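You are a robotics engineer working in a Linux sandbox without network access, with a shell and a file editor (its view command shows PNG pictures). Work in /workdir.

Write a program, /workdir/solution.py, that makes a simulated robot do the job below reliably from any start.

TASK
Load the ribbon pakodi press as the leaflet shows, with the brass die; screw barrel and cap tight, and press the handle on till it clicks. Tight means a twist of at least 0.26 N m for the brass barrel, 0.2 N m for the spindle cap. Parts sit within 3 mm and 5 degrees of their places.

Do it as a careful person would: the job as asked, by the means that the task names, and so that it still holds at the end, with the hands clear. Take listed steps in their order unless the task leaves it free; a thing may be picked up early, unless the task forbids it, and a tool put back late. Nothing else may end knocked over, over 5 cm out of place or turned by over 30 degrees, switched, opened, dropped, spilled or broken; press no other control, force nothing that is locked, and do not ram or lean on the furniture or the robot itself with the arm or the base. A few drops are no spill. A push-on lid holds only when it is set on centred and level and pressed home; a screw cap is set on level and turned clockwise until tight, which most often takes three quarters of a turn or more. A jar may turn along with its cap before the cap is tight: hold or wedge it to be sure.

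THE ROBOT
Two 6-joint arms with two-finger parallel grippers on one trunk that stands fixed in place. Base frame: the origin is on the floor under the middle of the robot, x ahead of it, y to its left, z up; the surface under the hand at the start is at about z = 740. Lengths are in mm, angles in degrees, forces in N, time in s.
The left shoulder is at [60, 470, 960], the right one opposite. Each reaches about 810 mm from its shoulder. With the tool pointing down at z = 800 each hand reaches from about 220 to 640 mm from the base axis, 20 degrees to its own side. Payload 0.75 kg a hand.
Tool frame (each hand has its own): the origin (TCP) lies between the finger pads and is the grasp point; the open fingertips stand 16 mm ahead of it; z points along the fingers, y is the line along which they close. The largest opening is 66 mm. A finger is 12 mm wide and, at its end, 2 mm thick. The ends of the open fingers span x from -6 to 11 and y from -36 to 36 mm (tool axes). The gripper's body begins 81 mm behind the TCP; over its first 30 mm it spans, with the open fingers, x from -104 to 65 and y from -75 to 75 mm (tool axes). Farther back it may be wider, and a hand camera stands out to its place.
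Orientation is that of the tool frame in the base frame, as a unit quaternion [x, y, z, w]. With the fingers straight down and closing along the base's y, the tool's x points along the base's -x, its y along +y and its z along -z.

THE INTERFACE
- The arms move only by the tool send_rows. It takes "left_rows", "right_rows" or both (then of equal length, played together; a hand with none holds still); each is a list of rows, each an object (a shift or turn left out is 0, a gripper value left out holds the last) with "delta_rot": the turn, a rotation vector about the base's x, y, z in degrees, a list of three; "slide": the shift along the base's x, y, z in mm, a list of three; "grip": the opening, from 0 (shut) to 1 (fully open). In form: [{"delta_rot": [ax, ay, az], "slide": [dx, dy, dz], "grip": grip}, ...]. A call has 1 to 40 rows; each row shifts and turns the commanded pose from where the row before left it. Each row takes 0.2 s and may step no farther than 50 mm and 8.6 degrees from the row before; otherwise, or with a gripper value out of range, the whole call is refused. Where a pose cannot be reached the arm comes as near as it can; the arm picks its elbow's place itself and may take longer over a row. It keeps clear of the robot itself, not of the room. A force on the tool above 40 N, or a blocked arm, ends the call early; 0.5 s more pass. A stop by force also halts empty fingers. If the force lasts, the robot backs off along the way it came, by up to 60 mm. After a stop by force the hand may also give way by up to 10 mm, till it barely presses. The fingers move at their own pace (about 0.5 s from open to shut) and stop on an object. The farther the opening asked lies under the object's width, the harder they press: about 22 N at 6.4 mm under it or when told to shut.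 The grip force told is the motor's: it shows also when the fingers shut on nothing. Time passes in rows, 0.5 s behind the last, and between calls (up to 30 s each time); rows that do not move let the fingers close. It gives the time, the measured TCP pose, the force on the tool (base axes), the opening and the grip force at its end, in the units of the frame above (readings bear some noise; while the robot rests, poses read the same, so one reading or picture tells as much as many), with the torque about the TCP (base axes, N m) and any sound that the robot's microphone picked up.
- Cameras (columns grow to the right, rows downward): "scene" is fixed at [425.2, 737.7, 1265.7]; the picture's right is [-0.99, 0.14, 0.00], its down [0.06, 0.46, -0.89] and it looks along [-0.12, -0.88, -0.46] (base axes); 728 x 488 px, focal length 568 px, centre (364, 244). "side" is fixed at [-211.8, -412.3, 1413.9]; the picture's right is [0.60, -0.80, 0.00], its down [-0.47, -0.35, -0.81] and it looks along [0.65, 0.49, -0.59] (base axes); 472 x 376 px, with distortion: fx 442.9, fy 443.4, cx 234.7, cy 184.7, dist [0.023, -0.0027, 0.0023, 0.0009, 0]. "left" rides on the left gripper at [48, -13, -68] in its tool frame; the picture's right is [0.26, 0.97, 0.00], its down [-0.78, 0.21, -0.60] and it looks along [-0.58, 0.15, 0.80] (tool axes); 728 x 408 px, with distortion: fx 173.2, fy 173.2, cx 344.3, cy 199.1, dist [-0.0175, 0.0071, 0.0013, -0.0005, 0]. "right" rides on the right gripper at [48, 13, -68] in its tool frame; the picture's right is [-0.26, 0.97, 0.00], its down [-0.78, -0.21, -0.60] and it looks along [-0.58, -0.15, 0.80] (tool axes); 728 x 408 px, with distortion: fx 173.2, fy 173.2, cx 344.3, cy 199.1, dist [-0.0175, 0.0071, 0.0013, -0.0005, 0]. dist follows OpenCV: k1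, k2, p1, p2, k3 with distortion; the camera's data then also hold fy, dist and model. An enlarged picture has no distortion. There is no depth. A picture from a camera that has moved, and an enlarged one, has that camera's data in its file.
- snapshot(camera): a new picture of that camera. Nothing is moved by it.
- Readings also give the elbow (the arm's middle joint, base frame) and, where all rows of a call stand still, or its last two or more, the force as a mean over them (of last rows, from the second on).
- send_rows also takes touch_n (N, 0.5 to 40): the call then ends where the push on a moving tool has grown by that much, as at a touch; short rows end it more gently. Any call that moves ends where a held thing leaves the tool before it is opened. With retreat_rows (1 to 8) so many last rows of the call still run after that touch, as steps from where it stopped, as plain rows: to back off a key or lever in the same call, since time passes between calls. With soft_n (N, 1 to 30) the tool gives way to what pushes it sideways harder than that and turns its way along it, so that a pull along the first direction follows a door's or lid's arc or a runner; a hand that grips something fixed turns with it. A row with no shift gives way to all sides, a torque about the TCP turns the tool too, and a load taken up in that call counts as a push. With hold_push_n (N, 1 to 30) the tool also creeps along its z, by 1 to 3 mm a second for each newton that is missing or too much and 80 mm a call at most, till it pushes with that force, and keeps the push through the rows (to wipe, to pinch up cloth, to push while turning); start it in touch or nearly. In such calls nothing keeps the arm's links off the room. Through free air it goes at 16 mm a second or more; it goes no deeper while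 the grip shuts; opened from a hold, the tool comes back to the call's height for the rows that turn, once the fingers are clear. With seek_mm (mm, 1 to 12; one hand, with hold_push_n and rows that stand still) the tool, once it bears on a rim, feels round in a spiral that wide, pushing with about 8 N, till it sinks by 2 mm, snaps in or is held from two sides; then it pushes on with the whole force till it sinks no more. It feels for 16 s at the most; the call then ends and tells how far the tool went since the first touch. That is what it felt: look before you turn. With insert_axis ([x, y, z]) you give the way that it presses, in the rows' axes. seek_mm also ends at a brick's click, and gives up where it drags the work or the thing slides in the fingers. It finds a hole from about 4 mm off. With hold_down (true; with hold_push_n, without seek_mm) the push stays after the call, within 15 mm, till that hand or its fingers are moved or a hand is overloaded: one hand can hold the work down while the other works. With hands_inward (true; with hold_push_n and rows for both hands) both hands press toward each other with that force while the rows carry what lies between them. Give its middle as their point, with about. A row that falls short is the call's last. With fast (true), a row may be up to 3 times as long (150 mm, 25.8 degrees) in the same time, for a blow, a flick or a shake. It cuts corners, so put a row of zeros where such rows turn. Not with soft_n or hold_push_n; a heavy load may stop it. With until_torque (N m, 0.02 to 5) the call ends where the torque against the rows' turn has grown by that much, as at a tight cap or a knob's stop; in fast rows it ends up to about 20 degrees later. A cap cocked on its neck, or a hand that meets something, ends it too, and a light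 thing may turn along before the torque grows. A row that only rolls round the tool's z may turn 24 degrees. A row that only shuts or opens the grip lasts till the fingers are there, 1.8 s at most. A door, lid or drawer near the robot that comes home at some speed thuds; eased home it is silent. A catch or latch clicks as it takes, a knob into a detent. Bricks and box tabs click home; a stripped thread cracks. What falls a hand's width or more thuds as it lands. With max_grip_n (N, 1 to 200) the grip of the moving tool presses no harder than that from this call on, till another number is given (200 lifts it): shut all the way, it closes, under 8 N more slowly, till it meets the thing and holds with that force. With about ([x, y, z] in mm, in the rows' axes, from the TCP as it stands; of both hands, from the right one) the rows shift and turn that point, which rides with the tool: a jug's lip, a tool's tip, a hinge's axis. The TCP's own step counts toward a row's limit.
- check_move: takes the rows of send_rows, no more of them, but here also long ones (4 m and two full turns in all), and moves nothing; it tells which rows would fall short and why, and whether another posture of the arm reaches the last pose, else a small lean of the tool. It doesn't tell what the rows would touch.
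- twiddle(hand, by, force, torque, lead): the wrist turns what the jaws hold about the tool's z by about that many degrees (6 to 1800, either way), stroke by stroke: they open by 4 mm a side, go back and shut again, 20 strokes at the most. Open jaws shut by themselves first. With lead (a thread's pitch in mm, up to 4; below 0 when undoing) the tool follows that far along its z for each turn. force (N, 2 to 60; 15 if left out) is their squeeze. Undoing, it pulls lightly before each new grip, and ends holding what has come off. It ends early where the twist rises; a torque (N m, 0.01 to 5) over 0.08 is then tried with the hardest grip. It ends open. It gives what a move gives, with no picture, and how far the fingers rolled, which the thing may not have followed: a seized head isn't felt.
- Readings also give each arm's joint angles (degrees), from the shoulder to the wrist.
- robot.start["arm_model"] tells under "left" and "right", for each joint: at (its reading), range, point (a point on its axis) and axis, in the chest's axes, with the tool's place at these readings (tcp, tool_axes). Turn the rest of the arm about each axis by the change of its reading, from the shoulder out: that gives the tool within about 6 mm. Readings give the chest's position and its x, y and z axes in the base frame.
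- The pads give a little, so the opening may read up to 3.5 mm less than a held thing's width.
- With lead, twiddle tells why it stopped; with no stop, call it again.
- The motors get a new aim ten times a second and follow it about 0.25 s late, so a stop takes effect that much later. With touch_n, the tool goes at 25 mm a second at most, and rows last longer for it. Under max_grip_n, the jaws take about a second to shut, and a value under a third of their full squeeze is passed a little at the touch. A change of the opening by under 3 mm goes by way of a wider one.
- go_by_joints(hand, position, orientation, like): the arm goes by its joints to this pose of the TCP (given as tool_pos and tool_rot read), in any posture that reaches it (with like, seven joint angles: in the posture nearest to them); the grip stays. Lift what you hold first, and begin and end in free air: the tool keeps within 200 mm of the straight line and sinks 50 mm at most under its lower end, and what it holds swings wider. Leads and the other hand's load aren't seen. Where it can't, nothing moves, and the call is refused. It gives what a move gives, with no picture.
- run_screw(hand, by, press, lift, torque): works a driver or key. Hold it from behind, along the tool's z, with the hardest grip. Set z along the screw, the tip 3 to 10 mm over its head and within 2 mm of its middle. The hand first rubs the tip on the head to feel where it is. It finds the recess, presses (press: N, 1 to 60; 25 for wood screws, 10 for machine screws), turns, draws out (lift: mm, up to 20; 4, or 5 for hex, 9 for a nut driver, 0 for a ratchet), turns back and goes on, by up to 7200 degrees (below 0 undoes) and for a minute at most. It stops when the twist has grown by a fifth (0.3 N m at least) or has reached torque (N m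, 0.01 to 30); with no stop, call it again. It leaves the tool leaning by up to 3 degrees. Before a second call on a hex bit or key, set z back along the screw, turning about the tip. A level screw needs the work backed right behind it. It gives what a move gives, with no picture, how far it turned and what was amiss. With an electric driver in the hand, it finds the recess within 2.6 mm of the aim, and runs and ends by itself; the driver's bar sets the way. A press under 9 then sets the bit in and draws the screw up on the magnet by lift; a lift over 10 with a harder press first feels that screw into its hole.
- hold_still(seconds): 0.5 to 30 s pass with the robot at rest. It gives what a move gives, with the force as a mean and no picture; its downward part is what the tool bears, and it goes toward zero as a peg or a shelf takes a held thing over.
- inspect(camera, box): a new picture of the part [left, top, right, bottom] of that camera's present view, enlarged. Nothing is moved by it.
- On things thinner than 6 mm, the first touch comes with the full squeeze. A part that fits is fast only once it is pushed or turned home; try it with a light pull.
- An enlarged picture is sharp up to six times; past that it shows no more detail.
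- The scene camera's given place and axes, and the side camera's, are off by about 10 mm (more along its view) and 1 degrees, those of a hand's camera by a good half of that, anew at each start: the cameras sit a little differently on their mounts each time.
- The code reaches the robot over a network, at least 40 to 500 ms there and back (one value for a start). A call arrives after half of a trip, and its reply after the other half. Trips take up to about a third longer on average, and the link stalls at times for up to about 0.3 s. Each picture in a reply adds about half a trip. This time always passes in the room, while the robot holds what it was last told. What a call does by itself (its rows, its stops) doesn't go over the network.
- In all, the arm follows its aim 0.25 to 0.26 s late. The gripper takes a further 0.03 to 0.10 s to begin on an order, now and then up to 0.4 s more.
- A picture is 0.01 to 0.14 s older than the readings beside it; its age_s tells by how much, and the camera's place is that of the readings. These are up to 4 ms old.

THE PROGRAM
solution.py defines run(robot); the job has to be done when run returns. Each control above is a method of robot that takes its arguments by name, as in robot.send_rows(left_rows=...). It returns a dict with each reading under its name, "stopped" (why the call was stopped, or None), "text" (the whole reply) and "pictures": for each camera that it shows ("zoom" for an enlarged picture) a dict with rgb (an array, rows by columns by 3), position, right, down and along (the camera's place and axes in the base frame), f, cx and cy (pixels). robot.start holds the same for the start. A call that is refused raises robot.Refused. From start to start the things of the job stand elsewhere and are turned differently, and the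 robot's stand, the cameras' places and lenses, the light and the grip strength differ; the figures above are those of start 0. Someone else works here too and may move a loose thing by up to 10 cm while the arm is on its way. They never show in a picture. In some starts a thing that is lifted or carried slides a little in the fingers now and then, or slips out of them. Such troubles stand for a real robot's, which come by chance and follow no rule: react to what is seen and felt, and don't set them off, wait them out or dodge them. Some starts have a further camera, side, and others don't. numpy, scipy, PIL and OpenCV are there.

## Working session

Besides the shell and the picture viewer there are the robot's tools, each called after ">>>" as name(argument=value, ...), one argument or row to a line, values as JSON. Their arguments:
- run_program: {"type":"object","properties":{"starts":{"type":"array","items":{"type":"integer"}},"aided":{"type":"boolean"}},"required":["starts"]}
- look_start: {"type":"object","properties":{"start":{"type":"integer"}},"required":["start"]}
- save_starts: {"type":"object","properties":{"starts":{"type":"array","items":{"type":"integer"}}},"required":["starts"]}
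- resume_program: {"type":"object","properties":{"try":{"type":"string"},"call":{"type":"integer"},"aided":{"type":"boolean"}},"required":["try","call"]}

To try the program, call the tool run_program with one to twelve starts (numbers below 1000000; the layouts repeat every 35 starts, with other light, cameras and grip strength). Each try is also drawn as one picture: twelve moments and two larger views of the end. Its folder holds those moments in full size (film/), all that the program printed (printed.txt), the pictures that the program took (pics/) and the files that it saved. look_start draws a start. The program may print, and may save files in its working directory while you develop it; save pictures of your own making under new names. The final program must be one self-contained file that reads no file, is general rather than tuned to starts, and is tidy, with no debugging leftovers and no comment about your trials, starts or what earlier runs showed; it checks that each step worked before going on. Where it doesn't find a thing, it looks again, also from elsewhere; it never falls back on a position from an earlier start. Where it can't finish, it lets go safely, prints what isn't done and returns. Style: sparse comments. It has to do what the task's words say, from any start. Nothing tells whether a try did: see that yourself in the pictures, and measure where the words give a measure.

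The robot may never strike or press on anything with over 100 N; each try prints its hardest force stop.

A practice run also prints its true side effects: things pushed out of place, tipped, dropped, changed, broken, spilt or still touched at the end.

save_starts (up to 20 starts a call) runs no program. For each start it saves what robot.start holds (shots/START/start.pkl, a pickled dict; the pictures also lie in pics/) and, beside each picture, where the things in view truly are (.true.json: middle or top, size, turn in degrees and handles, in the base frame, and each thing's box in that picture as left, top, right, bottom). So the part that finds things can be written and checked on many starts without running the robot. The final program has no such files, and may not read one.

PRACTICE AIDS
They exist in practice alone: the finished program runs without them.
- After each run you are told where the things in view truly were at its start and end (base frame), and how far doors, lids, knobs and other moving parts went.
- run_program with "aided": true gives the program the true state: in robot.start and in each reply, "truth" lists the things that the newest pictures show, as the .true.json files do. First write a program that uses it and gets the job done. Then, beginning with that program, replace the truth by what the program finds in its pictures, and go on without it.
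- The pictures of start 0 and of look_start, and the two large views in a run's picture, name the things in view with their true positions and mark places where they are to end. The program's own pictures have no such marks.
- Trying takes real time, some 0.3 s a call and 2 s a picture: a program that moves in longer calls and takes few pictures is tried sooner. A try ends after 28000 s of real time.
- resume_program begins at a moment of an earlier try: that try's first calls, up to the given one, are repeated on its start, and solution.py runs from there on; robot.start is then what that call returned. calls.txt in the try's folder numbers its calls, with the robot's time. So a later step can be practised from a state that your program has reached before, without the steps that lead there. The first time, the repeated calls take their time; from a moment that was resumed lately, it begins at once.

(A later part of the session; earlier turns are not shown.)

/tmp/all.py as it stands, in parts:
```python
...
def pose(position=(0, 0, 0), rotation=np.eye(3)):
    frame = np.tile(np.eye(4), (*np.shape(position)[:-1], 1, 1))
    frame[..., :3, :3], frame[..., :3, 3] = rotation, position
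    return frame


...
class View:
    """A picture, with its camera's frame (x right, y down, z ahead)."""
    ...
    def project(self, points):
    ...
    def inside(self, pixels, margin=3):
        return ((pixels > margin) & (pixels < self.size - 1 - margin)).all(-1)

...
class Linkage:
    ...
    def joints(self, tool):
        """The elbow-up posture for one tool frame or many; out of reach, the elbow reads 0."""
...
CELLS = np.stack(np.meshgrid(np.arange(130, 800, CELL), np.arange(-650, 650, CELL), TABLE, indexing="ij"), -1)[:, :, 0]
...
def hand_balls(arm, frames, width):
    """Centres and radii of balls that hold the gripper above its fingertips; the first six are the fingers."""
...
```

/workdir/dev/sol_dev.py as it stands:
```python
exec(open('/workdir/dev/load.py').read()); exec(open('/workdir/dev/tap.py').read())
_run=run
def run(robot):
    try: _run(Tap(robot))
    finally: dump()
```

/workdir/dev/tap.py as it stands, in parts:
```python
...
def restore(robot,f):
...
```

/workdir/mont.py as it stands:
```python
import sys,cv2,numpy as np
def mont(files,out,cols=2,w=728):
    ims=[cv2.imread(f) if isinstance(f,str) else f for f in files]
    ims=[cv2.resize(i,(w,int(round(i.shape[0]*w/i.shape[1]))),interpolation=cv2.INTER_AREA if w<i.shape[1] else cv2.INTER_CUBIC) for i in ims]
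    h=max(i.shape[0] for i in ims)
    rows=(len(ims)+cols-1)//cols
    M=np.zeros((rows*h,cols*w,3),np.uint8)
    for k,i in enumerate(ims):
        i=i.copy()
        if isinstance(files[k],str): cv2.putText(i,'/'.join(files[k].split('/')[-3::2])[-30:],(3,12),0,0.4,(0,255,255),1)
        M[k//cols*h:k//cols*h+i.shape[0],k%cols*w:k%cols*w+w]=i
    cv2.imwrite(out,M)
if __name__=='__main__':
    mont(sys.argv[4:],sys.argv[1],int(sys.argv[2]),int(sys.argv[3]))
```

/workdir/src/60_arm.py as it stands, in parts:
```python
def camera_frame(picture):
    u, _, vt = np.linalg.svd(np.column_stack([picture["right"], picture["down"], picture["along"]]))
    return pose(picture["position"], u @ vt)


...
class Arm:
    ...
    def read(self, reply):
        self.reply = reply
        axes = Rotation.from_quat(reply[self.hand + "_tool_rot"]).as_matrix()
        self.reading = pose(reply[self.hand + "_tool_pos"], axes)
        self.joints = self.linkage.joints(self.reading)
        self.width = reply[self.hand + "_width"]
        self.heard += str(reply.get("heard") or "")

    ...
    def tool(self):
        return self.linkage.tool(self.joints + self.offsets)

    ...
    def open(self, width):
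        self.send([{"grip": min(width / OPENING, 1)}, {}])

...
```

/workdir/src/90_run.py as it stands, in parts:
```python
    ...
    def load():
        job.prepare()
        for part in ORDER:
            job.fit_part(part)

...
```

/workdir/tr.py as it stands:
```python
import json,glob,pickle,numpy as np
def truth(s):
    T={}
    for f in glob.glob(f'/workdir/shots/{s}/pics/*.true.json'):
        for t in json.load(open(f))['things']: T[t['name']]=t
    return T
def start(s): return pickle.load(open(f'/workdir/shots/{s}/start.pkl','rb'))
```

View /tmp/m.png

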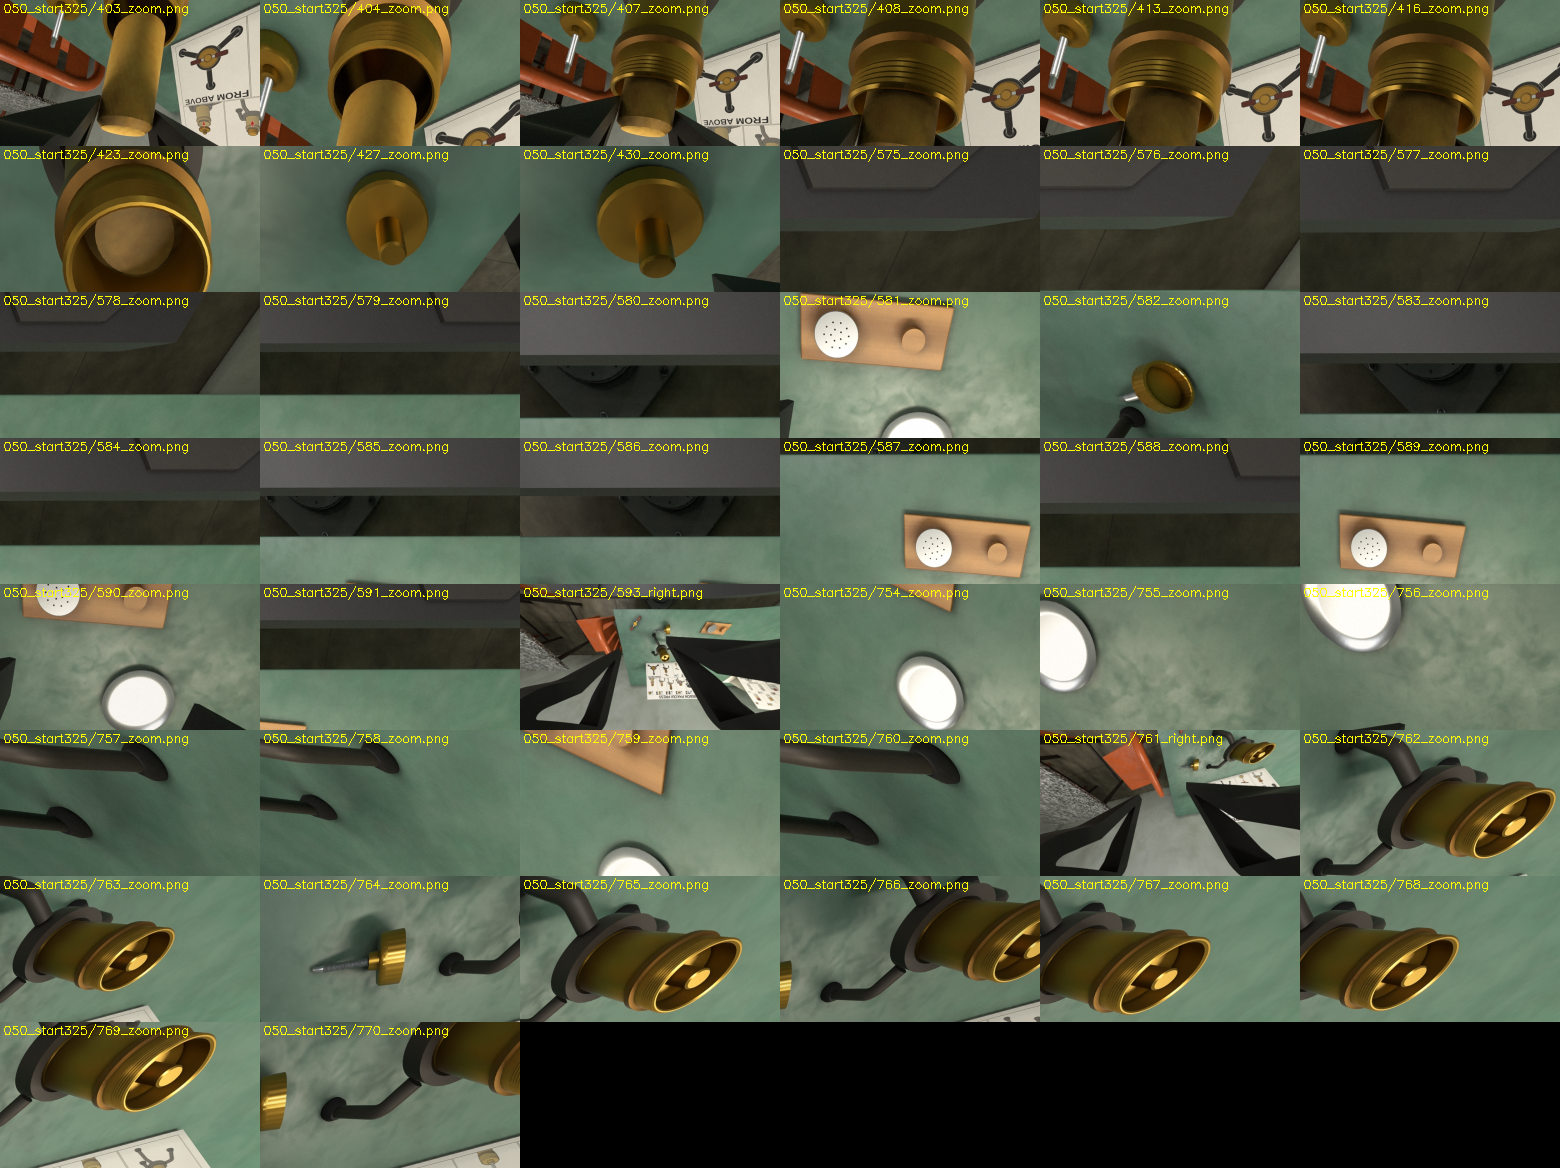

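```bash
cd /workdir && cp dev/sol_dev.py solution.py && cat src/25_parts.py src/65_find.py
```

```text
# ---------------------------------------------------------------- the press

@dataclass
class Tumble:
    """How a part may lie on the table, and where it is gripped to be moved there or stood up."""
    tilts: tuple          # turns about its y at which it rests; negative ones look like one of the others
    tip: float            # from how far off it falls into such a rest
    width: float
    centres: tuple
    axis: tuple = (0, 0, 1)


@dataclass(eq=False)
class Part:
    """A part's frame has its origin in the middle of its underside."""
    name: str
    shape: Lathed
    bulk: list            # upright cylinders (x, y, radius, top) that hold it
    tumble: Tumble = None
    waist: float = 0      # height at which it is gripped to be fitted
    width: float = 0      # its width there
    pad: float = 0        # how far ahead of the TCP the fingers meet it
    mouth: float = 0      # height over the stand's feet of the rim or tip that it goes onto
    seat: float = 0       # height over the stand's feet of its underside when it is home
    dip: float = 0        # how far below the mouth it is let go
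    twist: float = 0      # N m that count as tight
    reach: float = 700    # how far out a shoulder is strong enough to lift it

    @property
    def height(self):
        return self.shape.points[:, 2].max()

    def lowest(self, frame):
        return apply(frame, self.shape.points)[:, 2].min()


def upright(*profile):
    return (0, 0, 0), Z, profile


def tube(a, b, radius):
    return a, b - a, [(0, 0), (radius, 0), (radius, norm(b - a)), (0, norm(b - a))], "smooth"


LEGS = [rot(Z * angle) @ X for angle in (0, 120, 240)]
STAND = Part(
    "stand",
    Lathed(upright((18.4, 80), (35.9, 80), (35.9, 102), (27.35, 102), (25.35, 100), (25.35, 88),
                   (18.4, 88), (18.4, 80)),
           *(tube(37 * leg + 84 * Z, 64 * leg + 74.1 * Z, 7.25) for leg in LEGS),
           *(tube(71.7 * leg + 66 * Z, 88 * leg + 12 * Z, 7.25) for leg in LEGS),
           *((88 * leg, Z, [(0, 0), (13.9, 0), (14.7, 1.15), (9.2, 15.25), (0, 15.25)]) for leg in LEGS), spacing=3),
    [(0, 0, 36, 102)] + [(*(out * leg[:2]), radius, top) for leg in LEGS
                         for out, radius, top in ((46, 10, 90), (64, 12, 82), (76, 12, 60), (88, 15, 25))])
DIE = Part(
    "brass die",
    Lathed(upright((0, 0), (24, 0), (24.5, 0.5), (24.5, 3.3), (23.95, 4), (0, 4)), spacing=2),
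    [(0, 0, 25, 4), (0, 0, 55, -12)], Tumble((0,), 15, 49, ((0, 0, 2),)),
    waist=2, width=49, pad=11.5, mouth=102, seat=88, dip=-6.5)
BARREL = Part(
    "barrel",
    Lathed(upright((22.15, 0), (24, 0), (25, 1), (25, 10.7), (25, 67.6), (28, 67.6), (28, 72.8), (25, 72.8),
                   (25, 89.6), (23.9, 90), (22.15, 90), (22.15, 0))),
    [(0, 0, 28, 90)], Tumble((0, 88, 180), 12, 50, ((0, 0, 47),)),
    waist=70.2, width=56, pad=9.5, mouth=102, seat=92, dip=4, twist=0.26, reach=587)
DOUGH = Part(
    "dough roll",
    Lathed(upright((0, 0), (14.8, 0), (18.8, 4), (18.8, 62), (14.8, 66), (0, 66))),
    [(0, 0, 19, 66)], Tumble((0, 90, -180), 10, 37.6, ((0, 0, 33),)),
    waist=56, width=37.6, pad=10, mouth=182, seat=92, dip=42)
PISTON = Part(
    "piston",
    Lathed(upright((0, 0), (20.5, 0), (21.5, 1), (21.5, 7), (20.5, 8), (7, 8), (7, 25), (6, 26), (0, 26)), spacing=2),
    [(0, 0, 22, 26)], Tumble((0, 129, 180), 40, 43, ((0, 0, 4),)),
    waist=19.5, width=14, pad=10, mouth=182, seat=158, dip=15)
CAP = Part(
    "spindle cap",
    Lathed(upright((0, 0), (29.45, 0), (29.45, 20.3), (27.05, 24.8), (10.73, 24.8), (10.73, 36.8), (4.91, 36.8),
                   (4.91, 91.7), (3.86, 91.7), (3.86, 103.8), (2.66, 105), (0, 105))),
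    [(0, 0, 30, 25), (0, 0, 11, 105)], Tumble((0, 107), 25, 58.9, ((0, 0, 13),)),
    waist=12, width=58.9, pad=10, mouth=182, seat=170, dip=6, twist=0.2, reach=610)
HANDLE = Part(
    "handle",
    Lathed(upright((0, 0), (12, 0), (12, 24), (10, 26), (0, 26)),
           ((0, 0, 19), Y, [(0, -54), (4.9, -54), (6.82, -50.5), (6.82, -24), (5, -20), (4, -20),
                            (4, 20), (5, 20), (6.82, 24), (6.82, 50.5), (4.9, 54), (0, 54)]), spacing=2),
    [(0, y, 12, 26) for y in (-44, -22, 0, 22, 44)],
    Tumble((0, 90, 180, -90), 22, 13.6, ((0, -31, 19), (0, 31, 19)), Y),
    waist=13, width=24, pad=10, mouth=275, seat=260, dip=11)
ORDER = (DIE, BARREL, DOUGH, PISTON, CAP, HANDLE)


# ---------------------------------------------------------------- finding things

CELL = 5.0
CELLS = np.stack(np.meshgrid(np.arange(130, 800, CELL), np.arange(-650, 650, CELL), TABLE, indexing="ij"), -1)[:, :, 0]
LOOKOUTS = (((260, 250, 1160), -15, 12), ((370, 230, 1140), -10, 24), ((270, 240, 1130), -15, 0),
            ((380, 430, 1100), 0, 10), ((450, 140, 1080), -15, 5), ((290, 130, 1090), -15, 10))
DIE_REST = 26.0


def disc(radius):
    return cv2.getStructuringElement(cv2.MORPH_ELLIPSE, (2 * int(radius / CELL) + 1,) * 2)


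def read_table(arm):
    """The cells where the hand's camera sees bare table, those that things cover, and spots among these."""
    view, axes = arm.view(), arm.tool[:3, :3]
    rays = (CELLS - view.eye) @ axes
    seen = view.inside(view.project(CELLS)) & (rays[..., 0] > -0.45 * rays[..., 2])
    r, g, b = np.moveaxis(view.colours(CELLS), -1, 0)
    green, yellow = g - r, g - b
    table = seen & (green > np.percentile(green[seen], 65))
    bare = seen & (green > 0.3 * np.median(green[table])) & (yellow < np.median(yellow[table]) + 0.25)
    taken = cv2.morphologyEx(np.uint8(bare), cv2.MORPH_CLOSE, disc(60)) * (seen & ~bare)
    density, spots = cv2.GaussianBlur(np.float32(taken), (0, 0), 10 / CELL), []
    while density.max() > 0.3:
        spots.append(CELLS.reshape(-1, 3)[density.argmax()])
        density[norm(CELLS - spots[-1]) < 42] = 0
    return bare, taken > 0, spots


def along_ray(eye, point, z):
    return eye + (point - eye) * (z - eye[2]) / (point[2] - eye[2])


def resting(part, tilt, yaws):
    """Frames of the part, tilted and turned, that touch the table about its origin."""
    points = part.shape.points @ rot(tilt * Y).T
    middle = (points[:, 0].min() + points[:, 0].max()) / 2 if tilt else 0
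    frame = pose((-middle, 0, TABLE - points[:, 2].min()), rot(tilt * Y))
    return np.array([pose(rotation=rot(yaw * Z)) @ frame for yaw in yaws])


def rests(part, fallen):
    """For each way in which the part may rest, its frames at the yaws that look different."""
    yaws = {STAND: range(0, 120, 10), HANDLE: range(0, 180, 9)}.get(part, [0])
    ways = [resting(part, tilt, range(0, 360, 10) if tilt % 180 else yaws)
            for tilt in (part.tumble.tilts if fallen and part.tumble else [0]) if tilt >= 0]
    return [shifted(ways[0], DIE_REST * Z)] + ways * fallen if part is DIE else ways


def find_slots(view, frame):
    """The disc's frame turned so that its three slots run along y, and whether it has them.
    Unlike its colour, they tell the brass die in any glare."""
    slots = np.array([(x, y, 4) for x in (-8, 0, 8) for y in np.linspace(-11, 11, 9)])
    strips, yaws = slots + np.add.outer((-4, 0, 4), (-1, 0, 1))[..., None, None] * X, np.arange(0, 180, 3)
    light = view.colours(np.array([apply(frame, strips @ rot(-yaw * Z)) for yaw in yaws])).mean(-1)
    dark = np.percentile(np.minimum(light[:, 0], light[:, 2]) - light[:, 1], 20, axis=-1).max(1)
    yaw = np.angle(np.maximum(dark - dark.max() / 2, 0) @ np.exp(2j * np.radians(yaws)), deg=True) / 2
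    return frame @ pose(rotation=rot(yaw * Z)), dark.max() > 0.08


def weakest_side(view, pixels, normals):
    """How well the edges match that face the worst way; a pair of mere lines scores nothing."""
    offsets, weights = view.crossings(pixels, normals, 3)
    facing = np.cos(np.arctan2(*normals.T)[:, None] - np.arange(6) * np.pi / 6) ** 4
    return ((weights * (abs(offsets) < 1.3)).max(1) @ facing / (facing.sum(0) + 1)).min()


def identify(view, part, shape, way, spot, screens, doubt):
    """The best matches, as (score, frame), of the part resting that way at the spot.
    Heights are known to about doubt mm."""
    starts, found = [], []
    for rest in way:
        middle = apply(rest, shape.middle)
        guess = shifted(rest, along_ray(view.eye, spot, middle[2]) - middle)
        starts += [(votes, shifted(rest, along_ray(view.eye, apply(frame, shape.middle), middle[2]) - middle))
                   for votes, frame in rough_places(view, shape, guess, 40, screens) if votes > 0.25]
    tilt = doubt / 4 if part is STAND else 12 if doubt > 5 else 4 if tilt_of(way[0]) else 0.5
    for start in best(starts, 2):
        frame, score = refine(view, shape, start, start, (15, 15, doubt), (tilt, tilt, 10), screens, (5, 3, 2, 1.3))
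        _, pixels, normals = outline(view, shape, frame, screens)
        score *= len(pixels) / len(shape.edges(apply(inv(frame), view.eye))[0])
        frame, right = find_slots(view, frame) if part is DIE else (frame, True)
        if score > 0.2 and right:
            found.append((min(score, 2 * weakest_side(view, pixels, normals)), frame))
    return found


def scan(arm, spots, sought, doubt, screens=()):
    """Looks closely at the spots for each (part, shape, way); gives (score, part, frame) for each match."""
    cube = 80 * np.vstack([np.eye(3), -np.eye(3)])
    large = any(part is STAND for part, _, _ in sought)
    sightings, screens = [], [*screens, (Fingers(arm.width), arm.tool)]
    while spots and sought:
        middles = np.array([along_ray(arm.camera[:3, 3], spot, TABLE + 40) for spot in spots])
        view = arm.view(middles[0] + cube * (1.7 if large else 1))
        shown = np.arange(len(spots)) == 0
        if view:
            shown |= view.inside(view.project(middles[:, None] + cube * (1.2 if large else 0.7))).all(1)
            sightings += [(score, part, frame) for part, shape, way in sought for spot in np.array(spots)[shown]
                          for score, frame in identify(view, part, shape, way, spot, screens, doubt)]
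        spots = [spot for spot, done in zip(spots, shown) if not done]
    return sightings


def assign(sightings, least):
    """Each part's best sighting, with no two parts in one place."""
    found, middles = {}, []
    for score, part, frame in sorted(sightings, key=lambda sighting: -sighting[0]):
        middle = apply(frame, part.shape.middle)
        if score > least and part not in found and all(norm(middle - other) > 35 for other in middles):
            found[part] = frame
            middles.append(middle)
    return found
```

>>> run_program(
  starts=[325],
  aided=true,
)

```text
start 325: the program ran to its end; ended at 912 s after 724 calls; force stops 0; side effects: none; picture: runs/051_start325/film.png
truly, at the start (base frame, mm): press stand middle [444.0, -91.0, 791.0], turned 4.0 degrees; slotted die middle [329.0, 293.0, 768.0], turned -95.0 degrees; dough roll middle [364.0, 424.0, 773.0], turned 82.0 degrees; brass piston middle [296.0, -30.0, 753.0], turned 149.0 degrees; brass barrel middle [366.0, 61.0, 785.0], turned -31.0 degrees; spindle cap middle [447.0, -312.0, 792.0], turned -123.0 degrees; cross handle middle [295.0, -290.0, 753.0], turned -41.0 degrees; sev die middle [322.0, 207.0, 768.0], turned -95.0 degrees; die rest middle [325.0, 250.0, 753.0], turned -95.0 degrees; steel saucer middle [470.0, 310.0, 746.0], turned -90.0 degrees
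truly, at the end (base frame, mm): press stand middle [443.0, -90.0, 791.0], turned 4.0 degrees; slotted die middle [445.0, -112.0, 830.0], turned 2.0 degrees; dough roll middle [446.0, -112.0, 865.0], turned 117.0 degrees; brass piston middle [445.0, -113.0, 911.0], turned 127.0 degrees; brass barrel middle [445.0, -112.0, 877.0], turned -90.0 degrees; spindle cap middle [445.0, -112.0, 962.0], turned 22.0 degrees; cross handle middle [445.0, -112.0, 1013.0], turned -175.0 degrees; steel saucer middle [470.0, 310.0, 746.0], turned -90.0 degrees; die rest middle [325.0, 250.0, 753.0], turned -95.0 degrees; sev die middle [322.0, 207.0, 768.0], turned -95.0 degrees
Fitting the barrel: the barrel is not where it was.
The press is loaded.
```

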